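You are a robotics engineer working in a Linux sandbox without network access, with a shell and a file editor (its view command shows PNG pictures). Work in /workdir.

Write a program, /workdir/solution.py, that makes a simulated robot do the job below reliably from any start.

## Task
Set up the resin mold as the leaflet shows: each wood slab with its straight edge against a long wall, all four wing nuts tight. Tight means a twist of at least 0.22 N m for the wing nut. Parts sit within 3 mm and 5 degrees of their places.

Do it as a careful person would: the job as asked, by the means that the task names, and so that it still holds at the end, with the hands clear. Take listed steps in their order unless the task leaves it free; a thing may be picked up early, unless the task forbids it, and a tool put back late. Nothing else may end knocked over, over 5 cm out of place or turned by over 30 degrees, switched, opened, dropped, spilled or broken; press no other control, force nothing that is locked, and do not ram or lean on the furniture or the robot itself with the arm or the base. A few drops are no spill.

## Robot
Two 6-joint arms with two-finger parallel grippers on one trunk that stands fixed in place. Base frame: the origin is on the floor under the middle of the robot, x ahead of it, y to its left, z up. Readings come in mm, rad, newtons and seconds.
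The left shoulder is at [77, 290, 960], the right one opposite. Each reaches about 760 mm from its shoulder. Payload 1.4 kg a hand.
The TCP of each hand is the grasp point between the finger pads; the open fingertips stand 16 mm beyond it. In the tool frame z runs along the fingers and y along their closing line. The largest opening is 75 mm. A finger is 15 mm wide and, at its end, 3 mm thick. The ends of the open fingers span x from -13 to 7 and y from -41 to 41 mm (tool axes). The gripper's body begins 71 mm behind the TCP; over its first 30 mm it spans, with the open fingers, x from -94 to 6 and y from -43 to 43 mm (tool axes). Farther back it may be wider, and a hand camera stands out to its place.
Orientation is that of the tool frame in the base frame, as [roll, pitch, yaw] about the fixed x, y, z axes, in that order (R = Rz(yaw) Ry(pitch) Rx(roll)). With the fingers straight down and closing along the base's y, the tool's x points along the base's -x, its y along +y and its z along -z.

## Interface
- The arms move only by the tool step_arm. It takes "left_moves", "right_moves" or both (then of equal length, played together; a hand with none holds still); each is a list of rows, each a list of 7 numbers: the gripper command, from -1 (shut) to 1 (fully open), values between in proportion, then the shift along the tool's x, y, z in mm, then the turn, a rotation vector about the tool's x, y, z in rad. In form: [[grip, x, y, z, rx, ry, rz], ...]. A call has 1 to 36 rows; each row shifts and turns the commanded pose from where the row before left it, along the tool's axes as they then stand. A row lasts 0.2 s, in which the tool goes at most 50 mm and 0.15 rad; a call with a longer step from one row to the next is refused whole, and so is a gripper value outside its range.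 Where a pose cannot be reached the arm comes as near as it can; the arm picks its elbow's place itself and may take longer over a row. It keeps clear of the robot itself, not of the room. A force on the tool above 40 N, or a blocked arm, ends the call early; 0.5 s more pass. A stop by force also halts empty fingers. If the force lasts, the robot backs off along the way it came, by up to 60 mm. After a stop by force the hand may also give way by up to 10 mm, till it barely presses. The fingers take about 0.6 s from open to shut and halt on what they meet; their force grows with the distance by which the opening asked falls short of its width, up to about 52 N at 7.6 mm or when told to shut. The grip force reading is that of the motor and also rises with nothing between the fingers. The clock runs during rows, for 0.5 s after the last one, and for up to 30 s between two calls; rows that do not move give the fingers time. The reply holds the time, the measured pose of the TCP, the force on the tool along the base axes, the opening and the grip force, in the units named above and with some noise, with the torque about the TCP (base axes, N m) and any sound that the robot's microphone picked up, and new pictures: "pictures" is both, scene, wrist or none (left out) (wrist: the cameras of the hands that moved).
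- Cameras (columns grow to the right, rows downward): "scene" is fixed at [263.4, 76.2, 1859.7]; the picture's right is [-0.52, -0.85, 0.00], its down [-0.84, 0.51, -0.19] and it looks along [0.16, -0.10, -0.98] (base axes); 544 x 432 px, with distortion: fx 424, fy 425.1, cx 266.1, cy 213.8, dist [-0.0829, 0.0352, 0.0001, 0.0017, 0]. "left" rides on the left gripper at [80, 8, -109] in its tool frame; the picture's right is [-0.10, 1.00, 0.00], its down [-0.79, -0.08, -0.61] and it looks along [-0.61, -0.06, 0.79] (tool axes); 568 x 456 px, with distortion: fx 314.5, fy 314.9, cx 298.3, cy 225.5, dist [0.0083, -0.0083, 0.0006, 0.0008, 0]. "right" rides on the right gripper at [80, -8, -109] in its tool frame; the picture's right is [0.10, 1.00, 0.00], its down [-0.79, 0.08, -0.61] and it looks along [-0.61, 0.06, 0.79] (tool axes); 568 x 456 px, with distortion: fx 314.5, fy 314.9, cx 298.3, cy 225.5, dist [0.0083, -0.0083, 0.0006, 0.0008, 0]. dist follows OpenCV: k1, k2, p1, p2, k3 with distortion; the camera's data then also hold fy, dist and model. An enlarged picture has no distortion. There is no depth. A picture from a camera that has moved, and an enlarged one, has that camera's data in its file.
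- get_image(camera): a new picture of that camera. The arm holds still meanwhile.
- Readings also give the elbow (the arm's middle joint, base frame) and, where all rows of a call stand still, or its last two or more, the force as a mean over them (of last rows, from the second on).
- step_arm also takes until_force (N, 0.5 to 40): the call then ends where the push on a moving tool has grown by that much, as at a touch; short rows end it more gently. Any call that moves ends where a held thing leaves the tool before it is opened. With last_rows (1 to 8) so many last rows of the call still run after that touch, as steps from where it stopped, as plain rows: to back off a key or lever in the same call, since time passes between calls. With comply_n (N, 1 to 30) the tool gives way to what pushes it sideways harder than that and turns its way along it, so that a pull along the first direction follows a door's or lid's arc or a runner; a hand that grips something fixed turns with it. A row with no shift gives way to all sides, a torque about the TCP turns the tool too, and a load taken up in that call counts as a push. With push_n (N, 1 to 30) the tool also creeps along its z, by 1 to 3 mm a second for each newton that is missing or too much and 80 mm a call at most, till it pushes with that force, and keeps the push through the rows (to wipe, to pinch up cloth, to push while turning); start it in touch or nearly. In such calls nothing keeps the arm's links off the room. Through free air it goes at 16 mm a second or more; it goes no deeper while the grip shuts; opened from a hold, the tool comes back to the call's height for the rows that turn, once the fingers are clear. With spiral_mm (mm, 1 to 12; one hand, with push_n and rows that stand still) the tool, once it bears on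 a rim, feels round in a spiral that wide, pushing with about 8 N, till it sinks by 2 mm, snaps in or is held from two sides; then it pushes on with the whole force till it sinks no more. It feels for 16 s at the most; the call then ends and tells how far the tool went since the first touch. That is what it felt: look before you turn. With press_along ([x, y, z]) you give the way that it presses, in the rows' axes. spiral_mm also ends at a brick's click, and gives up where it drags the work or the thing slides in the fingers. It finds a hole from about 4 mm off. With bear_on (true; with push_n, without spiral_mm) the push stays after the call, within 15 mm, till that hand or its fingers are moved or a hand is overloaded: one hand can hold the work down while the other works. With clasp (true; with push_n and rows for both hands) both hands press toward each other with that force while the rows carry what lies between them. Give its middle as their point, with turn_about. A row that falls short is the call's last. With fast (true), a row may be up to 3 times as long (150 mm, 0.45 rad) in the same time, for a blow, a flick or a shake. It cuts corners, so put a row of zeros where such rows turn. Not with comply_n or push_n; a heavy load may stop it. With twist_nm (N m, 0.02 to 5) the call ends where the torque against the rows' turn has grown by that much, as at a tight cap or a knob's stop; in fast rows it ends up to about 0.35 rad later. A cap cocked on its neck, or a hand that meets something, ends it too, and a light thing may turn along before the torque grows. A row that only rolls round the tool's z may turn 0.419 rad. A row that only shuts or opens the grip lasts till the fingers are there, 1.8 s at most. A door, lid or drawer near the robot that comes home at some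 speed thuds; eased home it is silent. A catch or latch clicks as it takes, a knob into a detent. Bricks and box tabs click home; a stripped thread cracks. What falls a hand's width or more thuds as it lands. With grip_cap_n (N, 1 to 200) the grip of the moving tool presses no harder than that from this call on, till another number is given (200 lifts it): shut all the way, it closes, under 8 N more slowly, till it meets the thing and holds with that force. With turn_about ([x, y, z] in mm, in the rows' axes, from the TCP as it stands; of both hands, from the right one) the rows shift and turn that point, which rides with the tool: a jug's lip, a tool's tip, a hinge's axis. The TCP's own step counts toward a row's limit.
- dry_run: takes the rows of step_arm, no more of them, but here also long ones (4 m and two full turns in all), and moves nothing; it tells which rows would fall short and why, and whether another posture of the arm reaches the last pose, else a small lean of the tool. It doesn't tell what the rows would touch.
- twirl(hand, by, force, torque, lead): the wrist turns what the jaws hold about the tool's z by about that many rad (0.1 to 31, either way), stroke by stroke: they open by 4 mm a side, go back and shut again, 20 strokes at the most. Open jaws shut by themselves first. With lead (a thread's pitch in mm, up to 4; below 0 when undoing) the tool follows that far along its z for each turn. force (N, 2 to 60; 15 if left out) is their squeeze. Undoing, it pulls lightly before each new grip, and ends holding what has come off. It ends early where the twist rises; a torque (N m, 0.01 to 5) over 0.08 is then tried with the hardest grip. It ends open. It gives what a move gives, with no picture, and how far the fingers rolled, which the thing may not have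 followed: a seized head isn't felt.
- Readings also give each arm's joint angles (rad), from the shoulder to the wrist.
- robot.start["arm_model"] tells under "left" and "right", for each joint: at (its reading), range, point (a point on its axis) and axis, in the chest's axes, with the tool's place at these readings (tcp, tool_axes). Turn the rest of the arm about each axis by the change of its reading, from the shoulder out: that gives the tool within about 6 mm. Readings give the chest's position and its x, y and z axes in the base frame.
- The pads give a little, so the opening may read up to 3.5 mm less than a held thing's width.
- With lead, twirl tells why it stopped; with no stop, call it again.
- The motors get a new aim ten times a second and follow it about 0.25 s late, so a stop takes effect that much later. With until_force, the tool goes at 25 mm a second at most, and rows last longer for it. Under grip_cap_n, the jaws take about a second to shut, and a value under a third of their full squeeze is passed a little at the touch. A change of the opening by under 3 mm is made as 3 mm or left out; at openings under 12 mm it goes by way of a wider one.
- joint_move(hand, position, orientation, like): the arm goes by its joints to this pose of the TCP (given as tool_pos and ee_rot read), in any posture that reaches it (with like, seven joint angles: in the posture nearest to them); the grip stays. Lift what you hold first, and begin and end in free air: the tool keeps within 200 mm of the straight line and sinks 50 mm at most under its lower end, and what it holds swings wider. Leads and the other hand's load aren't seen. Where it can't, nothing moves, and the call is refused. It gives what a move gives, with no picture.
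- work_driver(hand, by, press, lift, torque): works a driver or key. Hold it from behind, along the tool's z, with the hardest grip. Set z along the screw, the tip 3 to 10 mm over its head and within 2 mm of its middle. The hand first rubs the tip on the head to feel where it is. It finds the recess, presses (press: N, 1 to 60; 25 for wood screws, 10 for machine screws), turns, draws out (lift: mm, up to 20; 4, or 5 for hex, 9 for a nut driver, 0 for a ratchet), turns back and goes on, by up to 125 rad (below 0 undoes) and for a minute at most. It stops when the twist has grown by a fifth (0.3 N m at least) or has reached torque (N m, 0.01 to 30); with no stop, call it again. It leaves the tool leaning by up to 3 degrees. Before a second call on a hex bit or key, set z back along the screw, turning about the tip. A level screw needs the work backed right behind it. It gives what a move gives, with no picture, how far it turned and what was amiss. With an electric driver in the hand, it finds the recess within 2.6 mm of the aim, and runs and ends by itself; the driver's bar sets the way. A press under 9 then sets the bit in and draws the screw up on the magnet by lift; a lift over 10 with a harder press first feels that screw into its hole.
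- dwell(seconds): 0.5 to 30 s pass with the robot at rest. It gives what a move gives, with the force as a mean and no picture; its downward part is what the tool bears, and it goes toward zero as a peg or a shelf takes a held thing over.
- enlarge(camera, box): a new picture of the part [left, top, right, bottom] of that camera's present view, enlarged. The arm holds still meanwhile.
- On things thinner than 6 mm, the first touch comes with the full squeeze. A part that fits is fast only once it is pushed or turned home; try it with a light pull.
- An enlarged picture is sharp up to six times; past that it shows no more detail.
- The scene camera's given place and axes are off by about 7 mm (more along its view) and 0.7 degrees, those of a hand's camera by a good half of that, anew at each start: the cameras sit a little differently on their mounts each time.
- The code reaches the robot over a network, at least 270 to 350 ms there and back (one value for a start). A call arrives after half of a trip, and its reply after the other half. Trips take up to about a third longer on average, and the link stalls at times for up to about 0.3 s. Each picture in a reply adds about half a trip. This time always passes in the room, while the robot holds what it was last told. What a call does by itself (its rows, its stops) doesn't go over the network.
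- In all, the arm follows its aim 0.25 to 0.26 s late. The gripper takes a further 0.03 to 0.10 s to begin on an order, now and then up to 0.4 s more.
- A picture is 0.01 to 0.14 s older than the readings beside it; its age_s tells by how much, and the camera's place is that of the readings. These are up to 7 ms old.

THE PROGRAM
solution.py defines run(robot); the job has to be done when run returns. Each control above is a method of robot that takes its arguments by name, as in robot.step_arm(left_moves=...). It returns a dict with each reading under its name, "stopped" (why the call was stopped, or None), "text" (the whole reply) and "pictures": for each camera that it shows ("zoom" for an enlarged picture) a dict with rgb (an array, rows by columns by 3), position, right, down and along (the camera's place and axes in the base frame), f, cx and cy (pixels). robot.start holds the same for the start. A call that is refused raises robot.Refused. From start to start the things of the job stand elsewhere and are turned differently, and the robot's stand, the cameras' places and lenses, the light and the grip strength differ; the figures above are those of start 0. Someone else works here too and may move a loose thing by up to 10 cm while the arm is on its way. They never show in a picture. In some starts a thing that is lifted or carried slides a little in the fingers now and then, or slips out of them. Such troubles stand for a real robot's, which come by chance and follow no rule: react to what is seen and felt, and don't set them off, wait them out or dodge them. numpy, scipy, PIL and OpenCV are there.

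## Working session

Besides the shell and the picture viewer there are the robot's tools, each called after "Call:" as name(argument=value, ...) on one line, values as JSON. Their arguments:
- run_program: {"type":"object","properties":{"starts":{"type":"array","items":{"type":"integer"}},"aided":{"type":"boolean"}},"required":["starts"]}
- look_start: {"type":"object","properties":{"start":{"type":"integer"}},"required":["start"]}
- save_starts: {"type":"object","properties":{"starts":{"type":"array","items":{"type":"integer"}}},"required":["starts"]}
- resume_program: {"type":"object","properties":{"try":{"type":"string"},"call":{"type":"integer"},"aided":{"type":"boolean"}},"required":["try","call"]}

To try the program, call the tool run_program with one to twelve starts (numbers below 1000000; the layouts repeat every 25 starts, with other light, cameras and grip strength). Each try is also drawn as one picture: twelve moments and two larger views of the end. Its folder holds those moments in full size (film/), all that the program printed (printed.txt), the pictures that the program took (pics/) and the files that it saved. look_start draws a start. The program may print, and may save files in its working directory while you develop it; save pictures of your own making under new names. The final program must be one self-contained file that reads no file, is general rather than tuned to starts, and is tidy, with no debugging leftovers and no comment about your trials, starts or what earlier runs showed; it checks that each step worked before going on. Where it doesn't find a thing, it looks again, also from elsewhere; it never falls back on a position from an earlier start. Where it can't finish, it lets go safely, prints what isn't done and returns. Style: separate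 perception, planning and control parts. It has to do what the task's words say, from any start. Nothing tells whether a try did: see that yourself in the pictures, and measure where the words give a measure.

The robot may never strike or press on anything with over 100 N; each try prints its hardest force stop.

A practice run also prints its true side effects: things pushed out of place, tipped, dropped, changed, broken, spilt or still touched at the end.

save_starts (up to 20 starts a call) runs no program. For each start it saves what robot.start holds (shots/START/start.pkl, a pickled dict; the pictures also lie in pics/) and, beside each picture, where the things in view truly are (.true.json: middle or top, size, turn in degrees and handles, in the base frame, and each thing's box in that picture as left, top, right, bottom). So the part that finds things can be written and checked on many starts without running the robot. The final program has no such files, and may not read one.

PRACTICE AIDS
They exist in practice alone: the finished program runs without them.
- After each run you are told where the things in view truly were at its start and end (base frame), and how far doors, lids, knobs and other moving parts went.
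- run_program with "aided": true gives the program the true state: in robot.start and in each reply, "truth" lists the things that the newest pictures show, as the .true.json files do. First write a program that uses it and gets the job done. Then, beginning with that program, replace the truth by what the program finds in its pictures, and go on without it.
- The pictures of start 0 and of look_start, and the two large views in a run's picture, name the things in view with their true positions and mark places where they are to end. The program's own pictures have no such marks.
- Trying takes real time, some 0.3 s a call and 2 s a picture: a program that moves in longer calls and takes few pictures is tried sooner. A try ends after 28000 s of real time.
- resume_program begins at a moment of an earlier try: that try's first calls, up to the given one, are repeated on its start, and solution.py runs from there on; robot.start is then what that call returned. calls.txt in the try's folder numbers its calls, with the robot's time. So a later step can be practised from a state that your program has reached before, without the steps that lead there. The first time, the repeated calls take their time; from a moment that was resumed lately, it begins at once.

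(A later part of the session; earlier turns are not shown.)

```bash
cd /workdir; cat src/e_world.py
```

```text
# ======================================================================================
# Perception: the map of the table and the parts
# ======================================================================================
TABLE_HEIGHT, TABLE_SPREAD = 740.0, 25.0  # a work table's usual height, till the cameras tell
WORK_AREA = np.array([[150.0, -750.0], [900.0, 850.0]])


def on_plane(shift, turn_deg):
    """The spread of a thing that lies on a level face."""
    return spread([shift, shift, 0.05], [0.03, 0.03, turn_deg])


class Sight:
    """Pictures from one place of a camera, with what hides things in them."""

    def __init__(self, camera, views, screens):
        self.camera, self.views, self.screens = camera, views, screens
        self.table = camera.table_tint(views[0])


class Relief:
    """How high things stand on the table, as a grid. Zones are outlines to keep free."""
    STEP = 2.0

    def __init__(self, world, but=(), zones=()):
        self.level, self.grown = world.level, {}
        layers = [(outline, self.level + 5) for outline in zones]
        solids = [(frame, solid) for frame, steps, _ in world.furniture() for solid in steps]
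        for body in world.resting():
            if body not in but:
                solids += [(body.pose, solid) for solid in body.shape.extras]
                corners = apply(body.pose, at_height(body.shape.footprint, body.shape.height))
                layers.append((corners, corners[:, 2].max()))
        for frame, solid in solids:
            corners = apply(frame, solid.corners)
            layers.append((cv2.convexHull(corners[:, :2].astype(np.float32))[:, 0], corners[:, 2].max()))
        self.heights = np.full(self.cells(WORK_AREA[1])[::-1], self.level, np.float32)
        self.last = self.cells(WORK_AREA[1]) - 1
        for outline, top in sorted(layers, key=lambda layer: layer[1]):
            cv2.fillPoly(self.heights, [self.cells(outline)], float(top))

    def cells(self, points):
        return ((points[..., :2] - WORK_AREA[0]) / self.STEP).round().astype(np.int32)

    def clearance(self, points, margin):
        """How high the points are over everything within the margin to their sides."""
        if margin not in self.grown:
            size = 2 * round(margin / self.STEP) + 1
            self.grown[margin] = cv2.dilate(self.heights, cv2.getStructuringElement(cv2.MORPH_ELLIPSE, (size, size)))
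        columns, rows = np.clip(self.cells(points), 0, self.last).T
        return (points[:, 2] - self.grown[margin][rows, columns]).min()

    def resting(self, shape, x, y, yaw):
        """The pose against the table in which a part at this place comes to rest on what lies under it."""
        xs, slopes = np.linspace(-0.48, 0.48, 41) * shape.length, np.linspace(-0.3, 0.3, 61) * (shape.kind is not NUT)
        cells = np.clip(self.cells(apply(flat(x, y, 0, yaw), np.outer(xs, [1, 0, 0]))), 0, self.last)
        profile = ndimage.grey_opening(self.heights[cells[:, 1], cells[:, 0]], 3) - self.level
        heights = (profile - np.outer(slopes, xs)).max(axis=1)
        best = np.argmin(heights + np.abs(slopes))
        return flat(x, y, heights[best], yaw) @ pose(rot_y(-np.arctan(slopes[best])))


class World:
    """Where the table and the parts are believed to be."""

    def __init__(self):
        self.belief = Belief()
        self.table = self.belief.add(Node(None, flat(0, 0, TABLE_HEIGHT)), spread([0, 0, TABLE_SPREAD], 0))
        self.bodies = [self.belief.add(Body(shape, None, np.eye(4)), np.zeros(6))
                       for shape, count in KIT.items() for _ in range(count)]
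        self.base = self.bodies[0]
        self.outline, self.leaflet = None, None

    @property
    def level(self):
        return self.table.pose[2, 3]

    def known(self, shape=None):
        return [body for body in self.bodies if body.parent is not None and shape in (None, body.shape.kind)]

    def lost(self, shape=None):
        return [body for body in self.bodies if body.parent is None and shape in (None, body.shape)]

    def loose(self, shape=None):
        return [body for body in self.known(shape) if body.parent is self.table and body is not self.base]

    def mounted(self, shape=None):
        return [body for body in self.known(shape) if body.parent is self.base]

    def resting(self):
        return [body for body in self.known() if not isinstance(body.parent, Hand)]

    def attach(self, body, parent, local, sigma):
        body.parent, body.state = parent, local
        self.belief.forget(body, sigma)

    def perch(self, body, place, shift, turn_deg):
        """Puts a body at a place against the table; if that is off its top, height and tilt are unsure."""
        loft = spread([0, 0, 4], [8, 8, 0]) * (abs(place[2, 3]) > 3)
        self.attach(body, self.table, place, on_plane(shift, turn_deg) + loft)

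    def lay(self, body, frame, shift=3.0, turn_deg=2.0):
        self.attach(body, self.table, flat(frame[0, 3], frame[1, 3], 0, yaw_of(frame)), on_plane(shift, turn_deg))

    def lose(self, body, fallen=False):
        self.attach(body, None, np.eye(4), np.zeros(6))
        body.shape, body.fallen = body.shape.kind, body.fallen or fallen

    def blockers(self, sight, but):
        return sight.screens() + [(body.pose, body.shape.solids, 1.0) for body in self.known() if body is not but]

    def in_sight(self, sight):
        lens, view, out = inv(sight.camera.pose), sight.views[0], []
        for body in self.known():
            local = apply(lens @ body.pose, body.shape.rim[::8])
            if (view.shows(view.project(local)) & (local[:, 2] > 30)).any():
                out.append(body)
        return out

    def refine(self, sight, reaches=(8, 4, 2.5), start=None, extra=()):
        """Fits everything in sight to the pictures."""
        for body in self.bodies:
            body.seen, body.support = 0.0, 0.0
        return fit(self.belief, sight.views, sight.camera, self.in_sight(sight) + list(extra), sight.screens,
                   reaches, start)

    def group(self, body):
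        """The body and what is mounted on it."""
        return [body] + [other for other in self.known() if other.parent is body]

    def agreement(self, bodies=None):
        """How much edge of the bodies the last fit saw, and the share of it that agreed."""
        bodies = bodies or self.bodies
        seen = sum(body.seen for body in bodies)
        return seen, sum(body.seen * body.support for body in bodies) / max(seen, 1)

    def confirms(self, body, least=0.6):
        return self.agreement(self.group(body))[1] > least

    def update(self, sight, doubts=None, wide=False):
        """Fits all in sight. Where that goes badly it searches by colour: first for a shift of the
        whole view, then for each doubted body within its spread."""
        before, outcomes, doubts = self.belief.save(), [], doubts or {}
        large = [body for body in self.in_sight(sight) if body.shape.kind is not NUT]
        still = [body for body in large if body.parent is not sight.camera.parent]
        searches = [(None, []), (None, still)][::-1 if wide else 1]
        searches += [(body, [other for other in self.group(body) if other in large]) for body in doubts]
        for doubted, group in searches:
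            if outcomes and not group:
                continue
            self.belief.restore(before)
            if doubted is not None:
                self.belief.loosen(doubted, doubts[doubted])
            start = None
            if group:
                start = sweep(self.belief, sight.views[0], sight.camera, group, sight.table, sight.screens())
            self.refine(sight, start=start)
            seen, share = self.agreement()
            tallies = [(body.seen, body.support) for body in self.bodies]
            outcomes.append((seen * (share - 0.5) - 5 * len(outcomes), self.belief.save(), tallies))
            sure = all(self.confirms(body, 0.86 if isinstance(body.parent, Hand) else 0.7) for body in doubts)
            if sure and share > 0.75:
                break
        _, best, tallies = max(outcomes, key=lambda outcome: outcome[0])
        self.belief.restore(best)
        for body, tally in zip(self.bodies, tallies):
            body.seen, body.support = tally

    def drop_missing(self):
        """Gives up the loose parts that should have shown well in the last fit, and did not."""
        missing = [body for body in self.loose() if body.seen > 0.12 * len(body.shape.rim) + 25 and body.support < 0.3]
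        for body in missing:
            self.lose(body)
        return missing

    def sharpest(self, sight, body):
        """The most enlarged of the views that show the body's middle."""
        local = apply(inv(sight.camera.pose), body.pose[:3, 3] + UP * body.shape.height)
        return max(sight.views, key=lambda view: view.focal[0] * view.shows(view.project(local), 10))

    def align_wings(self, sight, nut):
        """Turns a nut about its axis to where its wings show best."""
        local, lens, blockers, view = nut.state, sight.camera.pose, self.blockers(sight, nut), self.sharpest(sight, nut)
        turns, scores = rad(np.arange(0, 180, 6)), []
        for turn in turns:
            nut.state = local @ flat(0, 0, 0, turn)
            scores.append(edge_score(view, lens, nut, blockers, 1.5) @ [1, -0.1])
        nut.state = local @ flat(0, 0, 0, turns[np.argmax(scores)])

    def match_nut(self, sight, nut, heights=(0,)):
        """Places against the table, so many mm over a nut's, in which its edges lie best on those of a close-up."""
        turn, shift = match_edges(self.sharpest(sight, nut), sight.camera.pose, nut, 14)
        frame = inv(self.table.pose) @ shifted(nut.pose, shift) @ flat(0, 0, 0, turn)
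        ray = (inv(self.table.pose) @ sight.camera.pose - frame)[:3, 3]
        return [shifted(frame, ray * ((nut.state - frame)[2, 3] + height) / ray[2]) for height in heights]

    def try_place(self, sight, body, shape, place):
        """Fits a lost body, in this shape, from a proposed place; returns how well it agrees, and where."""
        before, nut, body.shape = self.belief.save(), shape.kind is NUT, shape
        self.perch(body, place, 8, 15 if nut else 4)
        blockers, lens, fill = self.blockers(sight, body), sight.camera.pose, 1.0
        views = [self.sharpest(sight, body)] if nut else sight.views[1:] or sight.views
        grain = norm((body.pose - lens)[:3, 3]) / views[0].focal[0]
        if shape in LYING[NUT] and grain < 0.35:
            self.perch(body, self.match_nut(sight, body)[0], 2, 4)
            fit(self.belief, views, sight.camera, [body], lambda: blockers, (12, 7))
        elif shape in LYING[NUT]:
            frames = [body.pose @ flat(0, 0, 0, turn) for turn in rad(np.arange(0, 360, 12))]
            frame, fill = match_silhouette(views[0], lens, sight.table, shape.extras, frames)
            self.perch(body, inv(self.table.pose) @ frame, 1, 5)
        else:
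            fit(self.belief, views, sight.camera, [body], lambda: blockers, (8, 4))
            self.belief.loosen(body, on_plane(2, 10) if nut else on_plane(4, 2))
        if shape is NUT:
            self.align_wings(sight, body)
        fit(self.belief, views, sight.camera, [body], lambda: blockers, (4, 2.5) if nut else (6, 4, 2.5))
        log('      try', shape.name, shape is shape.kind, deg6(difference(place, np.eye(4))), deg6(difference(body.state, np.eye(4))), '%.0f %.2f %.2f' % (body.seen, body.support, fill))
        quality = body.support * min(1, body.seen / min(0.35 * len(shape.rim) + 4, 120), 0.4 + fill)
        unlikely = abs(place[2, 3]) > 3 if nut else shape is not shape.kind
        quality, place = quality - shape.lookalike * unlikely - (nut and grain > 1.7), body.state
        self.belief.restore(before)
        self.lose(body)
        return quality, shape, place

    def propose(self, sight, shape, perched):
        """Places against the table where a lost part may lie in this shape: on the table itself, or on other parts."""
        eye, level = sight.camera.pose[:3, 3], self.level + max(shape.height, 10)
        covers = [(body.pose, body.shape.solids, 0) for body in self.known()
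                  if not perched or body.shape.colour == shape.colour]
        top = TopView(sight.views, sight.camera.pose, sight.screens() + self.furniture() + covers, level,
                      WORK_AREA, 1.0 if shape is NUT else 2.0)
        top.keep_within(self.outline)
        count = len(self.lost(shape.kind)) + 2 + 2 * (shape.kind is NUT) + 2 * perched
        spots = (propose_nuts if shape is NUT else propose_long)(top, shape, sight.table, count, perched)
        if not perched:
            return [flat(x, y, 0, yaw) for x, y, yaw in spots]
        relief, places = Relief(self), []
        for x, y, yaw in spots:
            rests = {height: relief.resting(shape, *([x, y] + (eye[:2] - [x, y]) * height / (eye[2] - level)), yaw)
                     for height in range(0, 56, 5)}
            places.append(cheapest((abs(place[2, 3] - height), place) for height, place in rests.items()))
        return [place for place in places if place[2, 3] > 3]

    def find_again(self, sight, body):
        """Searches the pictures for a loose part that does not show where it was believed to be."""
        hints = self.match_nut(sight, body, (-3.5, 0, 3.5)) if body.shape.kind is NUT else []
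        self.lose(body)
        self.discover(sight, [body.shape], hints, 0.62)
        self.refine(sight, (4, 2.5))
        if body.shape in LYING[NUT] and body.state[2, 3] < 5:
            self.lay(body, body.pose)

    def discover(self, sight, kinds=KIT, hints=(), least=0.72):
        """Searches the pictures for the parts that are lost, also at the hinted places."""
        for kind in kinds:
            lost = sorted(self.lost(kind), key=lambda body: body.fallen)
            if not lost:
                continue
            fits, fallen = [], lost[-1].fallen
            for shape in [kind] + LYING.get(kind, []) * fallen:
                places = [*hints, *self.propose(sight, shape, perched=False)]
                if fallen:
                    places += self.propose(sight, shape, perched=True)
                turns = [0] if kind is NUT else np.arange(0, shape.period - 0.1, np.pi)
                fits += [self.try_place(sight, lost[0], shape, place @ flat(0, 0, 0, turn))
                         for place in places for turn in turns]
            for quality, shape, place in sorted(fits, key=lambda entry: -entry[0]):
                if lost and quality > least:
                    lost[-1].shape = shape
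                    self.perch(lost[-1], place, 6, 3)
                    log('   found', shape.name, shape is kind, '%.2f' % quality, deg6(difference(place, np.eye(4))), self.overlaps(lost[-1]))
                    if self.overlaps(lost[-1]):
                        self.lose(lost[-1])
                    else:
                        lost.pop()
            if kind is BASE and self.known(BASE):
                self.refine(sight)
                if self.base.pose[0, 1] < 0:
                    self.base.state = self.base.state @ flat(0, 0, 0, np.pi)
                if self.leaflet is None:
                    self.find_leaflet(sight)

    def find_leaflet(self, sight):
        """The leaflet leans on its stand behind the base's first place: finds the outline of its grey sheet."""
        view, lens, half = sight.views[0], inv(sight.camera.pose), LEAFLET_WIDTH / 2
        grey = likeness(tint(cv2.blur(view.rgb, (2, 2))), "paper", sight.table)
        rim, ways = along_line([(half, 0), (half, LEAFLET_HEIGHT), (-half, LEAFLET_HEIGHT), (-half, 0), (half, 0)], 20)
        inward = ways[:, ::-1] * [-1, 1]
        bands = np.array([rim + 6 * inward, rim - 6 * inward]) @ [[0, 1, 0], [LEAFLET_SLOPE, 0, 1]]

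        def contrast(frame):
            pixels = view.project(apply(lens @ frame, bands)).astype(np.float32)
            inner, outer = cv2.remap(grey, pixels, None, cv2.INTER_LINEAR)
            return (inner - 0.7 * outer).mean()

        x, y = self.base.pose[:2, 3]
        self.leaflet = max((flat(x + dx, y + dy, self.level, rad(yaw)) for dx in range(112, 190, 6)
                            for dy in range(-140, 141, 6) for yaw in range(-6, 7, 2)), key=contrast)

    def find_outline(self, sight):
        top = TopView(sight.views, sight.camera.pose, [], self.level, WORK_AREA, 2.0)
        self.outline = table_outline(top, sight.table)

    def on_table(self, points):
        """How far inside the table's edges each point is."""
        outline = self.outline.astype(np.float32)
        return np.array([cv2.pointPolygonTest(outline, (float(x), float(y)), True) for x, y, *_ in points])

    def furniture(self):
        """The leaflet on its stand, as blockers."""
        if self.leaflet is None:
            return []
        ys = (-LEAFLET_WIDTH / 2 - 8, LEAFLET_WIDTH / 2 + 8)
        steps = [Solid(box((0.85 * LEAFLET_SLOPE * z - 5, LEAFLET_DEPTH), ys, (0, z + 30)))
                 for z in np.arange(0, LEAFLET_HEIGHT, 30)]
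        return [(self.leaflet, steps, 0.0)]

    def overlaps(self, body):
        inner = apply(body.pose, body.shape.face * [1, 1, 0] + [0, 0, 1.5])
        return any((other.shape.solids[0].distance(apply(inv(other.pose), inner)) < -1).mean() > 0.1
                   for other in self.known() if other is not body)
```

```bash
cd /workdir; cat src/b_models.py src/d_vision.py
```

```text
# ======================================================================================
# Models of the parts
# ======================================================================================
STUD_X, STUD_Y, STUD_RADIUS, STUD_TOP = 60.0, 81.0, 4.0, 65.0
STUDS = [(sx * STUD_X, sy * STUD_Y) for sy in (-1, 1) for sx in (-1, 1)]
PLATE_TOP, WALL_HEIGHT = 15.0, 26.0
NOTCH_X, NOTCH_WIDTH, NOTCH_DEPTH = 116.0, 13.2, 5.0
FEET, FOOT_RADIUS, FOOT_HEIGHT = (-52.5, 52.5), 7.5, 8.0  # under a clamp bar
BARK = 2.2  # by how much a slab's underside is wider than its top
# An edge bounds the top face, bounds the part's hue, has its darker side inside, or none of these.
FACE_EDGE, HUE_EDGE, DARK_EDGE, ANY_EDGE = range(4)


class Shape:
    """A part as the cameras see it: a top face with holes, over a solid body.

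    Its x runs along its length and its z up from its underside; fingertips grip it down to the tip height.
    A part on its side or back has a shape of its own: kind is then its usual shape, righted the one that a
    quarter turn toward that gives, and upright the pose of the righted shape in this one's axes.
    """
    slack = 0.6  # pixels by which an edge may show off its place
    lookalike = 0.11  # by how much it must fit better than the usual shape does, to be believed

    def __init__(self, name, colour, outline, height, tip_height, holes=(), footprint=None, period=2 * np.pi,
                 righted=None, upright=np.eye(4)):
        self.name, self.colour, self.height, self.tip_height, self.period = name, colour, height, tip_height, period
        self.kind, self.righted, self.upright = righted.kind if righted else self, righted, upright
        self.outline, self.holes = np.asarray(outline, float), holes
        self.footprint = self.outline if footprint is None else footprint
        self.length, self.width = np.ptp(self.footprint, axis=0)
        self.extras = self.make_extras()
        self.solids = [Solid(prism(self.footprint, 0, height))] + self.extras
        self.top = max(solid.corners[:, 2].max() for solid in self.solids)
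        self.rim, self.outward = self.make_rim()
        self.face = self.make_face()
        self.sole = at_height(along_line([*self.footprint, self.footprint[0]], 6.0)[0], 0)
        self.underside = np.vstack([self.sole, self.sole * 0.4])

    def make_extras(self):
        """The solids that stand out of the body."""
        return []

    def make_rim(self):
        points, directions = along_line([*self.outline, self.outline[0]], 1.5)
        normals = directions[:, ::-1] * [1, -1]
        ring = circle(0, 0, 1, 28)
        for x, y, radius in self.holes:
            points, normals = np.vstack([points, ring * radius + [x, y]]), np.vstack([normals, -ring])
        return at_height(points, self.height), at_height(normals, 0)

    def make_face(self):
        step = max(1.2, np.sqrt(self.length * self.width / 250))
        xs, ys = (np.arange(-size / 2 + step / 2, size / 2, step) for size in (self.length, self.width))
        contour = self.outline.astype(np.float32)
        inside = [(x, y) for x in xs for y in ys
                  if cv2.pointPolygonTest(contour, (x, y), True) > 1.0
                  and all(np.hypot(x - hx, y - hy) > r + 1.0 for hx, hy, r in self.holes)]
        return at_height(inside, self.height)

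    def sides(self, x):
        """Where the two long sides are that pads at this x meet."""
        points = along_line([*self.footprint, self.footprint[0]], 1.0)[0]
        ys = points[np.abs(points[:, 0] - x) < 7, 1]
        return ys.min(), ys.max()

    def edges(self, eye):
        """Points on the edges that show from the eye, with their directions, outward ways and kinds."""
        shown = np.ones(len(self.rim), bool)
        for solid in self.extras:
            shown &= ~solid.hides(eye, self.rim, 0.7)
        return self.rim[shown], np.cross(UP, self.outward[shown]), self.outward[shown], np.full(shown.sum(), FACE_EDGE)


def joined(*edge_sets):
    return tuple(np.concatenate(column) for column in zip(*edge_sets))


def placed(edges, frame):
    points, directions, outward, kinds = edges
    return apply(frame, points), directions @ frame[:3, :3].T, outward @ frame[:3, :3].T, kinds


def unhidden(edges, eye, solids):
    shown = ~np.any([solid.hides(eye, edges[0], -0.3) for solid in solids], axis=0)
    return [column[shown] for column in edges]


def ring_edges(x, radius, kind):
    """A circle in the plane of the underside."""
    outward = at_height(circle(0, 0, 1, round(6 * radius)), 0)
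    return radius * outward + [x, 0, 0], np.cross(UP, outward), outward, np.full(len(outward), kind)


def post_sides(x, y, radius, heights, eye, kind):
    """The two edges of an upright cylinder, seen from the eye."""
    ray = np.array([x, y]) - eye[:2]
    across = np.array([-ray[1], ray[0], 0]) / norm(ray)
    heights = heights if norm(ray) > 5 * radius else heights[:0]
    outward = np.repeat([across, -across], len(heights), axis=0)
    points = np.c_[np.tile([x, y], (len(outward), 1)), np.tile(heights, 2)] + radius * outward
    return points, np.tile(UP, (len(points), 1)), outward, np.full(len(points), kind)


class BaseShape(Shape):
    def make_extras(self):
        return [Solid(prism(circle(x, y, STUD_RADIUS), PLATE_TOP, STUD_TOP)) for x, y in STUDS]

    def edges(self, eye):
        heights = np.arange(PLATE_TOP + 4, STUD_TOP - 2.5, 1.5)
        return joined(super().edges(eye), *(post_sides(x, y, 3.85, heights, eye, DARK_EDGE) for x, y in STUDS))


class BevelledShape(Shape):
    """A block whose top edges are bevelled."""
    BEVEL, slack = 1.0, 1.3

    def edges(self, eye):
        shoulder = self.rim + self.BEVEL * (self.outward - UP)
        distance = norm(eye - shoulder, axis=1, keepdims=True)
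        side, bevel = (((eye - shoulder) / distance * way).sum(axis=1, keepdims=True)
                       for way in (self.outward, self.outward + UP))
        blurred = side * self.height < 0.003 * distance  # so narrow a side shows as one edge
        foot = shoulder * np.where(blurred, [1, 1, 0.5], [1, 1, 0])
        outer = np.where(side > 0, foot, np.where(bevel > 0, shoulder, self.rim))
        return joined((outer, np.cross(UP, self.outward), self.outward, np.full(len(outer), HUE_EDGE)),
                      [column[side[:, 0] > 0.15] for column in super().edges(eye)])


class NutShape(Shape):
    HUB_RADIUS, WING_THICKNESS = 9.0, 3.3
    WING = np.array([(9, 2.1), (13, 3.3), (18.9, 10.4), (18.9, 16.8), (15.2, 19.1), (10.5, 16.5), (6.7, 10.2)])

    def make_extras(self):
        half = self.WING_THICKNESS / 2
        return [Solid([(side * x, y, z) for x, z in self.WING for y in (-half, half)]) for side in (-1, 1)]

    def edges(self, eye):
        sets = [post_sides(0, 0, self.HUB_RADIUS, np.arange(1.5, 9, 1.0), eye, ANY_EDGE)]
        profile, directions = along_line(np.insert(self.WING, 1, 0, axis=1), 1.0)
        facets = directions[:, ::-1] * [1, 0, -1]
        for side, face in itertools.product((-1, 1), (-1, 1)):
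            mirror = np.array([side, 1, 1])
            points = profile * mirror + [0, face * self.WING_THICKNESS / 2, 0]
            shown = (face * (eye - points)[:, 1] > 0) | (((eye - points) * facets * mirror).sum(axis=1) > 0)
            sets.append((points[shown], directions[shown] * mirror, facets[shown] * mirror,
                         np.full(shown.sum(), ANY_EDGE)))
        return joined(super().edges(eye), unhidden(joined(*sets), eye, self.solids))


class LyingNutShape(Shape):
    """A nut on its side, its top toward x: rolled about its axis, which dips."""

    def __init__(self, roll, dip):
        self.roll, self.dip = roll, dip
        upright = pose(rot_y(np.pi / 2 + dip) @ rot_z(np.pi / 2 + roll)) @ flat(0, 0, -10)
        lowest = min(apply(upright, solid.corners)[:, 2].min() for solid in NUT.solids)
        super().__init__(NUT.name, NUT.colour, rectangle(19.7, 36), 3.0, 1.1, righted=NUT,
                         upright=raised(upright, -lowest))

    def make_extras(self):
        return [Solid(apply(self.upright, solid.corners)) for solid in self.kind.solids]

    def edges(self, eye):
        eye = apply(inv(self.upright), eye)
        underside = placed(joined(*(ring_edges(0, radius, ANY_EDGE) for radius in (4.35, 8.4))), flat(0, 0, -0.6))
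        edges = joined(self.kind.edges(eye), underside)
        points, directions, outward, kinds = unhidden(edges, eye, self.kind.solids)
        return placed((points, directions, outward, np.full_like(kinds, ANY_EDGE)), self.upright)


class LyingBarShape(Shape):
    """A bar that lies on its side, its feet level."""

    def make_extras(self):
        feet = [prism(circle(x, 0, FOOT_RADIUS), 0, FOOT_HEIGHT) for x in FEET]
        return [Solid(apply(self.upright, foot)) for foot in feet]

    def edges(self, eye):
        below, sets = apply(inv(self.upright), eye), []
        for x in FEET:
            points, directions, outward, kinds = ring_edges(x, FOOT_RADIUS - 0.4, DARK_EDGE)
            outermost = (((below - points) * outward).sum(axis=1) > 0) != (below[2] < 0)
            sets.append([column[outermost] for column in (points, directions, outward - UP, kinds)])
            sets.append(post_sides(x, 0, FOOT_RADIUS, np.arange(0.5, FOOT_HEIGHT, 1), below, DARK_EDGE))
        return joined(super().edges(eye), unhidden(placed(joined(*sets), self.upright), eye, self.solids[:1]))


class UpturnedBarShape(Shape):
    """A bar that lies with its feet up."""

    lookalike = -0.12

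    def make_extras(self):
        return [Solid(prism(circle(x, 0, FOOT_RADIUS), self.height, self.height + FOOT_HEIGHT)) for x in FEET]

    def edges(self, eye):
        sets = [super().edges(eye)]
        for x in FEET:
            points, directions, outward, kinds = ring_edges(x, FOOT_RADIUS - 0.2, DARK_EDGE)
            far = ((eye - points) * outward).sum(axis=1) < 0
            sets.append((points + np.outer(self.height + FOOT_HEIGHT * far, UP), directions, outward, kinds))
        return joined(*sets)


class EdgewiseSlabShape(Shape):
    """A slab that stands on its straight edge, its top toward y."""

    def __init__(self, slab):
        upright = pose(rot_x(-np.pi / 2) @ rot_z(np.pi), (0, -slab.height / 2, slab.width / 2))
        super().__init__(slab.name, "bark", rectangle(slab.length, slab.height), slab.width, 12.0,
                         righted=slab, upright=upright)

    def make_rim(self):
        points, outward = super().make_rim()
        xs, _, heights = apply(self.upright, at_height(self.kind.footprint[2:], 0)).T
        points[:, 2] = np.interp(points[:, 0], xs, heights) - BARK * (points[:, 1] / self.width + 0.5)
        return points, outward

    def edges(self, eye):
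        directions = np.roll(self.rim, -1, axis=0) - self.rim
        near = ((eye - self.rim) * self.outward).sum(axis=1, keepdims=True) > 0
        points = np.where(near, self.rim * [1, 1, 0], self.rim)
        directions = np.where(near, np.cross(UP, self.outward), directions / norm(directions, axis=1, keepdims=True))
        return points, directions, self.outward, np.full(len(points), ANY_EDGE)


class UpturnedSlabShape(Shape):
    """A slab that lies with its top down."""

    lookalike = 0.02

    def __init__(self, edgewise):
        slab = edgewise.kind
        super().__init__(outline=slab.footprint[::-1] * [-1, 1], tip_height=slab.tip_height,
                         **rolled(edgewise, slab.height, slab.width / 2))


def rolled(shape, width, middle=WALL_HEIGHT / 2):
    """The arguments for a long shape of this width that is rolled onto its side, with y = 0 at this height of it."""
    return dict(name=shape.name, colour=shape.kind.colour, height=width, righted=shape,
                upright=pose(rot_x(-np.pi / 2), (0, -middle, width / 2)))


def long_wall_outline():
    near, far, inner = NOTCH_X - NOTCH_WIDTH / 2, NOTCH_X + NOTCH_WIDTH / 2, 10.8 - NOTCH_DEPTH
    half = [(131.8, 10.8), (far, 10.8), (far, inner), (near, inner), (near, 10.8)]
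    return [(-131.8, -10.8), (131.8, -10.8)] + half + [(-x, y) for x, y in half[::-1]]


def slab_shape(name, widths):
    """A slab from its widths at even steps; the straight edge is on its -y side."""
    xs, edge = np.linspace(108.2, -108.2, len(widths)), -(max(widths) + BARK) / 2
    wavy = np.c_[xs, edge + np.array(widths[::-1])]
    straight = [(-108.2, edge), (108.2, edge)]
    return Shape(name + " slab", name, np.vstack([straight, wavy]), 18.0, 3.5,
                 footprint=np.vstack([straight, wavy + [0, BARK]]))


BASE = BaseShape("mold base", "white", rectangle(279.3, 199.3), PLATE_TOP - 0.3, None, period=np.pi)
LONG_WALL = Shape("long wall", "blue", long_wall_outline(), WALL_HEIGHT, 6.0,
                  holes=[(-STUD_X, 0, 4.4), (STUD_X, 0, 4.4)])
SHORT_WALL = BevelledShape("short wall", "blue", rectangle(147, 10), WALL_HEIGHT, 7.0, footprint=rectangle(149, 12),
                           period=np.pi)
WALNUT = slab_shape("walnut", [32.1, 30.9, 30.7, 31.8, 32.7, 33.4, 33.6, 34.1, 34.7, 36.6, 39.8, 43.0,
                               45.4, 46.2, 45.3, 43.3, 41.2, 39.8, 39.0, 38.3, 37.0, 35.4])
MAPLE = slab_shape("maple", [33.0, 36.4, 40.3, 43.0, 44.3, 44.4, 43.5, 42.7, 42.3, 42.2, 41.9, 40.8,
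                             38.3, 34.8, 31.6, 29.8, 29.3, 30.4, 32.4, 34.2, 35.3, 35.8])
BAR = Shape("clamp bar", "metal", rectangle(189.7, 23.6), 17.5, 6.0,
            holes=[(-STUD_Y, 0, 4.65), (STUD_Y, 0, 4.65)], period=np.pi)
NUT = NutShape("wing nut", "metal", circle(0, 0, 8.4, 32), 10.2, 2.5, holes=[(0, 0, 4.35)],
               footprint=circle(0, 0, NutShape.HUB_RADIUS, 16), period=np.pi)
BAR_ON_SIDE = LyingBarShape(outline=rectangle(189.7, 9.6), tip_height=8.0, **rolled(BAR, 23.8))
LYING = {LONG_WALL: [Shape(outline=rectangle(263.6, 25.6), tip_height=6.0, period=np.pi, **rolled(LONG_WALL, 21.8))],
         SHORT_WALL: [BevelledShape(outline=rectangle(147, 24), footprint=rectangle(149, 26), tip_height=2.5,
                                    period=np.pi, **rolled(SHORT_WALL, 12.0))],
         BAR: [BAR_ON_SIDE, UpturnedBarShape(outline=BAR.outline, holes=BAR.holes, tip_height=2.0, period=np.pi,
                                             **rolled(BAR_ON_SIDE, 9.6, BAR_ON_SIDE.height / 2))],
         NUT: [LyingNutShape(rad(roll), rad(dip)) for roll, dip in ((22, 0), (-22, 0), (0, 38))],
         **{shape.kind: [shape, UpturnedSlabShape(shape)] for shape in map(EdgewiseSlabShape, (WALNUT, MAPLE))}}
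LEAFLET_WIDTH, LEAFLET_HEIGHT, LEAFLET_DEPTH, LEAFLET_SLOPE = 420.0, 265.0, 200.0, 0.53
KIT = {BASE: 1, LONG_WALL: 2, SHORT_WALL: 2, MAPLE: 1, WALNUT: 1, BAR: 2, NUT: 4}

# Where the leaflet puts each part, in the base's axes: x to the robot's right, y away from it.
INNER_FACE, SLAB_TOP = STUD_Y - LONG_WALL.width / 2, PLATE_TOP + WALNUT.height
BAR_TOP = SLAB_TOP + BAR.height
NEAR_WALL, FAR_WALL = flat(0, -STUD_Y, PLATE_TOP), flat(0, STUD_Y, PLATE_TOP, np.pi)
SHORT_WALL_PLACES = [flat(side * NOTCH_X, 0, PLATE_TOP, np.pi / 2) for side in (-1, 1)]
< truncated lines 288-523 >
...y in bodies}
            lens, camera_twists = camera.pose, belief.twists(camera)
            for body, view, zoom, (points, across, found, merit, weight) in matches:
                world = apply(body.pose, points)
                local = apply(inv(lens), world)
                errors = (view.project(local) * across).sum(axis=1, keepdims=True) - found
                trust = merit / (1 + (errors / (width * zoom)) ** 2) ** 2
                pick = trust.argmax(axis=1)[:, None]
                error, trust, merit = (np.take_along_axis(a, pick, axis=1)[:, 0] for a in (errors, trust, merit))
                agrees = (np.abs(error) < body.shape.slack + 0.5 * zoom) & (merit > 0.04)
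                tally[body] += [weight.sum(), weight @ agrees]
                pull = across * view.focal / local[:, 2:]
                pull = np.c_[pull, -(pull * local[:, :2]).sum(axis=1) / local[:, 2]] @ lens[:3, :3].T
                slopes = np.c_[pull, np.cross(world, pull)]
                weights = weight * trust / (zoom * (0.9 + 0.3 * width) ** 2)
                twists = belief.twists(body) - camera_twists
                information += twists.T @ (slopes.T @ (slopes * weights[:, None])) @ twists
                gradient += twists.T @ (slopes.T @ (weights * error))
            system = np.eye(size) + belief.covariance @ information
            change = np.linalg.solve(system, belief.covariance @ (information @ moved - gradient)) - moved
            belief.step(change)
            moved += change
    covariance = np.linalg.solve(system, belief.covariance)
    belief.covariance = (covariance + covariance.T) / 2
    for body, (seen, agreeing) in tally.items():
        body.seen, body.support = seen, agreeing / max(seen, 1)
    return matches


# ======================================================================================
# Perception: colours, and searching for things by them
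# ======================================================================================
# Tints relative to the table's: usual value and tolerance.
COLOURS = {"table": ((0, 0, -0.1), (0.06, 0.06, 0.6)),
           "blue": ((-0.54, 0.37, -0.2), (0.2, 0.13, 0.3)),
           "white": ((-0.16, -0.05, 0.35), (0.08, 0.07, 0.25)),
           "metal": ((-0.15, -0.04, 0.1), (0.06, 0.06, 0.55)),
           "paper": ((-0.15, -0.08, 0.0), (0.07, 0.08, 0.4)),
           "maple": ((0.0, -0.36, 0.17), (0.1, 0.12, 0.35)),
           "walnut": ((0.1, -0.2, -0.6), (0.08, 0.08, 0.35)),
           "bark": ((0.05, -0.2, -0.9), (0.1, 0.1, 0.45))}
DARK = 4.2  # the brightness under which a hue tells little


class Camera(Node):
    """A camera's pose, and the redness and blueness that its colour cast gives the pink table top."""

    def __init__(self, parent, local, picture):
        super().__init__(parent, local)
        view, spots = View(picture), [(x, y, TABLE_HEIGHT) for x in range(320, 700, 6) for y in range(-400, 560, 6)]
        pixels = view.project(apply(inv(picture_pose(picture)), np.array(spots)))
        tints = tint(view.sample(pixels[view.shows(pixels)]))
        hues = tints[tints[:, 2] > DARK, :2]
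        self.hue = np.median(hues[hues.sum(axis=1) > np.percentile(hues.sum(axis=1), 70)], axis=0)
        self.hue = self.table_tint(view)[:2]

    def table_tint(self, view):
        """The tint of the table top in one of this camera's views."""
        tints = tint(cv2.blur(view.rgb, (5, 5))[::4, ::4]).reshape(-1, 3)
        near = tints[(norm(tints[:, :2] - self.hue, axis=1) < 0.06) & (tints[:, 2] > DARK)]
        if len(near) < 100:
            return np.r_[self.hue, np.percentile(tints[:, 2], 65)]
        return np.r_[np.median(near[:, :2], axis=0), np.percentile(near[:, 2], 65)]


def likeness(tints, colour, table):
    """How well each tint is the colour's, from 0 to 1."""
    usual, tolerance = COLOURS[colour]
    off = (((tints - table - usual) / tolerance) ** 2).sum(axis=-1)
    return (1 / (1 + (off / 2) ** 2)).astype(np.float32)


def clear_pixels(view, lens, blockers):
    """1 where none of the blockers covers the picture, else 0."""
    mask = np.ones(view.rgb.shape[:2], np.float32)
    for frame, solids, _ in blockers:
        for solid in solids:
            corners = apply(inv(lens) @ frame, solid.corners)
            corners[:, 2] = np.maximum(corners[:, 2], 10)
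            pixels = corners[:, :2] / corners[:, 2:] * view.focal + view.centre
            cv2.fillConvexPoly(mask, cv2.convexHull(pixels.round().astype(np.int32)), 0)
    return cv2.erode(mask, np.ones((5, 5), np.uint8))


def sweep(belief, view, camera, bodies, table, blockers=()):
    """The change of the belief that moves the bodies, as one, to where their colours agree best."""
    lens, pivot = camera.pose, bodies[0].pose[:3, 3]
    clear, tints = clear_pixels(view, lens, blockers), tint(cv2.GaussianBlur(view.rgb, (0, 0), 0.8))
    maps = {body.shape.colour: (likeness(tints, body.shape.colour, table) - 0.4) * clear for body in bodies}
    probes = []
    for body in bodies:
        shape = body.shape
        every = max(1, len(shape.rim) // 70)
        rim, outward = shape.rim[::every], shape.outward[::every]
        depth = min(6.0, shape.width / 4)
        points = np.vstack([rim - depth * outward, rim + depth * outward])
        probes.append((shape.colour, apply(body.pose, points) - pivot, np.repeat([every, -0.7 * every], len(rim))))
    relative = belief.relative(bodies[0], camera)
    covariance = relative @ belief.covariance @ relative.T + np.diag(spread(0.05, 0.01) ** 2)
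    root, random = np.linalg.cholesky(covariance), np.random.default_rng(0)
    samples = 1.3 * random.normal(size=(2000, 6))
    for blur in (6, 4, 3, 2, 1.5, 1):
        twists = samples @ root.T
        turns, scores = Rotation.from_rotvec(twists[:, 3:]).as_matrix(), np.zeros(len(twists))
        for colour, points, weights in probes:
            moved = points @ turns.transpose(0, 2, 1) + pivot + twists[:, None, :3]
            pixels = view.project(apply(inv(lens), moved)).astype(np.float32)
            soft = cv2.GaussianBlur(maps[colour], (0, 0), blur)
            scores += cv2.remap(soft, pixels[..., 0], pixels[..., 1], cv2.INTER_LINEAR) @ weights
        scores -= 0.004 * np.abs(scores).max() * (samples ** 2).sum(axis=1)
        best = samples[np.argsort(-scores)[:25]]
        mix = random.integers(len(best), size=(3, 800))
        samples = np.vstack([best, best[mix[0] // 2] + 0.5 * (best[mix[1]] - best[mix[2]])])
    return belief.covariance @ relative.T @ np.linalg.solve(covariance, root @ best[0])


class TopView:
    """What some views from one place show of a level plane, seen from straight above."""

    def __init__(self, views, lens, blockers, z, bounds, step):
        self.step, self.origin = step, np.asarray(bounds[0], float)
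        xs, ys = (np.arange(low, high, step) for low, high in zip(*bounds))
        local = apply(inv(lens), np.dstack([*np.meshgrid(xs, ys), np.full((len(ys), len(xs)), z)])).astype(np.float32)
        rgb, self.known = np.zeros(local.shape, np.float32), np.zeros(local.shape[:2], bool)
        for view in sorted(views, key=lambda view: view.focal[0]):
            pixels = view.project(local).astype(np.float32)
            clear = cv2.remap(clear_pixels(view, lens, blockers), pixels, None, cv2.INTER_NEAREST) > 0
            shown = clear & view.shows(pixels, 0) & (local[..., 2] > 30)
            rgb[shown] = cv2.remap(cv2.GaussianBlur(view.rgb, (0, 0), 0.7), pixels, None, cv2.INTER_LINEAR)[shown]
            self.known |= shown
        self.tints, self.allowed = tint(rgb), 1

    def likeness(self, colour, table):
        return likeness(self.tints, colour, table) * self.known

    def cells(self, points):
        return ((np.asarray(points)[..., :2] - self.origin) / self.step).round().astype(np.int32)

    def keep_within(self, outline):
        """Lets only places be proposed that are well inside the outline."""
        mask = cv2.fillConvexPoly(np.zeros(self.known.shape, np.uint8), self.cells(outline), 1)
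        self.allowed = cv2.erode(mask, np.ones((round(16 / self.step),) * 2, np.uint8))

    def places(self, scores, yaws, least, size, count):
        """The places (x, y, yaw) with the best scores, none within a rectangle of this size round another."""
        scores, out = scores * self.allowed, []
        while len(out) < count and scores.max() > least:
            row, column = np.unravel_index(scores.argmax(), scores.shape)
            out.append((*(self.origin + self.step * np.array([column, row])), yaws[row, column]))
            taken = apply(flat(*out[-1][:2], 0, out[-1][2]), at_height(rectangle(*size), 0))
            cv2.fillConvexPoly(scores, self.cells(taken), -1)
        return out


def table_outline(top, table):
    """The corners of the table's top, from its colour."""
    mask = cv2.morphologyEx((top.likeness("table", table) > 0.5).astype(np.uint8), cv2.MORPH_OPEN, np.ones((5, 5)))
    _, labels, stats, _ = cv2.connectedComponentsWithStats(mask)
    large = 1 + np.flatnonzero(stats[1:, cv2.CC_STAT_AREA] > 0.1 * stats[1:, cv2.CC_STAT_AREA].max())
    cells = cv2.findNonZero(np.isin(labels, large).astype(np.uint8))
    return top.origin + top.step * cv2.convexHull(cells)[:, 0]


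def propose_long(top, shape, table, count, perched):
    """Places (x, y, yaw) where a face of the shape's colour and size stands out; unless perched, from the table."""
    colour, around = top.likeness(shape.colour, table), top.likeness("table", table)
    if shape.kind is NUT:
        colour *= 1 - top.likeness("white", table)
    reach = int(np.hypot(shape.length, shape.width) / 2 / top.step) + 8
    best, best_yaw = np.zeros_like(colour), np.zeros_like(colour)
    for yaw in rad(np.arange(0, 180, 15 if shape.kind is NUT else 3)):
        masks = []
        for grown in (-3, 3, 17):
            corners = rectangle(shape.length + grown, np.ptp(shape.outline[:, 1]) + grown) @ rot_z(yaw)[:2, :2].T
            masks.append(cv2.fillConvexPoly(np.zeros((2 * reach + 1,) * 2, np.float32),
                                            (16 * (corners / top.step + reach)).astype(np.int32), 1, shift=4))
        face, ring = masks[0] / masks[0].sum(), (masks[2] - masks[1]) / (masks[2] - masks[1]).sum()
        score = cv2.filter2D(colour, -1, face - 0.8 * ring, borderType=cv2.BORDER_CONSTANT)
        if not perched:
            score *= 0.3 + 0.7 * cv2.filter2D(around, -1, ring)
        best_yaw[score > best] = yaw
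        best = np.maximum(best, score)
    return top.places(best, best_yaw, 0.05 if shape.kind is NUT else 0.1, (1.5 * shape.length, 2 * shape.width), count)


def propose_nuts(top, shape, table, count, perched):
    """Places (x, y, 0) where a dark spot lies in a light, grey ring."""
    radius = top.step * np.hypot(*np.mgrid[-30:31, -30:31])

    def mean(image, inner, outer):
        kernel = ((radius >= inner) & (radius <= outer)).astype(np.float32)
        return cv2.filter2D(image.astype(np.float32), -1, kernel / kernel.sum())

    light = top.tints[..., 2]
    contrast = np.clip(mean(light, 5, 8) - mean(light, 0, 2.5), 0, 1)
    grey = mean(top.likeness(shape.colour, table), 5, 8)
    score = contrast * grey * (mean(top.known, 0, 9) > 0.9)
    if not perched:
        score *= mean(top.likeness("table", table), 14, 28)
    return top.places(score, 0 * score, 0.02, (26, 26), count)


def match_silhouette(view, lens, table, solids, frames):
    """Which of the frames, shifted on the table, makes the solids best fill a patch that is not table; and how well."""
    middle = frames[0][:3, 3]
    centre, *steps = view.project(apply(inv(lens), middle + np.eye(3, k=-1)))
    if not view.shows(centre):
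        return frames[0], 0.0
    steps = np.transpose(steps - centre)
    half = int(32 * norm(steps, 2))
    patch = 1 - likeness(tint(cv2.getRectSubPix(view.rgb, (2 * half + 1,) * 2, tuple(centre))), "table", table)
    inner, options = slice(half // 2, -half // 2), []
    for frame in frames:
        mask = np.zeros_like(patch)
        for solid in solids:
            pixels = view.project(apply(inv(lens) @ frame, solid.corners)) - centre + half
            cv2.fillConvexPoly(mask, cv2.convexHull((16 * pixels).astype(np.int32)), 1, shift=4)
        rim = cv2.dilate(mask, np.ones((max(1, half // 12) * 2 + 1,) * 2)) - mask
        scores = cv2.filter2D(patch, -1, mask / mask.sum() - rim / rim.sum())[inner, inner]
        shift = np.linalg.solve(steps, np.add(cv2.minMaxLoc(scores)[3], half // 2 - half))
        options.append((-scores.max(), (shifted(frame, [*shift, 0]), float(scores.max()))))
    return cheapest(options)


def match_edges(view, lens, body, reach, grain=0.4):
    """The turn about its axis and the shift across the line of sight, by up to reach mm, that best lay
    a nut's edges on those of the view."""
    middle, slack = apply(inv(lens), body.pose[:3, 3]), round(reach / grain)
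    centre, zoom, half = view.project(middle), middle[2] / view.focal[0] / grain, slack + round(30 / grain)
    smooth, warp = cv2.GaussianBlur(view.rgb, (0, 0), 0.6 / zoom), np.c_[zoom * np.eye(2), half - zoom * centre]
    patch = cv2.warpAffine(smooth, warp, (2 * half,) * 2, flags=cv2.INTER_CUBIC, borderMode=cv2.BORDER_REPLICATE)
    slopes, maps = np.stack(np.gradient(patch, axis=(1, 0)), axis=-1), []
    for way in circle(0, 0, 1, 16)[:8]:
        across, along = (norm(slopes @ axis, axis=2) ** 2 for axis in (way, way[::-1] * [1, -1]))
        maps.append(cv2.GaussianBlur(across / (across + 6 * along + 16), (0, 0), 0.8))
    windows, options = np.lib.stride_tricks.sliding_window_view(maps, (2 * slack + 1,) * 2, axis=(1, 2)), []
    for turn in np.arange(0, body.shape.period, rad(4)):
        to_camera = inv(lens) @ body.pose @ flat(0, 0, 0, turn)
        points, tangents, _, _ = body.shape.edges(inv(to_camera)[:3, 3])
        pixels = view.project(apply(to_camera, points))
        steps = view.project(apply(to_camera, points + tangents)) - pixels
        ways = (np.arctan2(steps[:, 0], -steps[:, 1]) * 8 / np.pi).round().astype(int) % 8
        columns, rows = ((pixels - centre) * zoom + half - slack).round().astype(int).clip(0, 2 * (half - slack) - 1).T
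        scores = np.tensordot(norm(steps, axis=1), windows[ways, rows, columns] - 0.2, 1)
        shift = np.subtract(cv2.minMaxLoc(scores)[3], slack) * grain
        options.append((-scores.max(), (turn, lens[:3, :2] @ shift)))
    return cheapest(options)


def edge_score(view, lens, body, blockers, slack=1.0):
    """How much edge lies within slack pixels of where the body's edges should be, and how much could."""
    edges = find_edges(view, lens, body, blockers, np.ceil(slack + 0.5))
    if edges is None:
        return np.zeros(2)
    points, across, found, merit, weight = edges
    errors = (view.project(apply(inv(lens) @ body.pose, points)) * across).sum(axis=1, keepdims=True) - found
    return np.array([weight @ (merit / (1 + (errors / slack) ** 4)).max(axis=1), weight.sum()])
```

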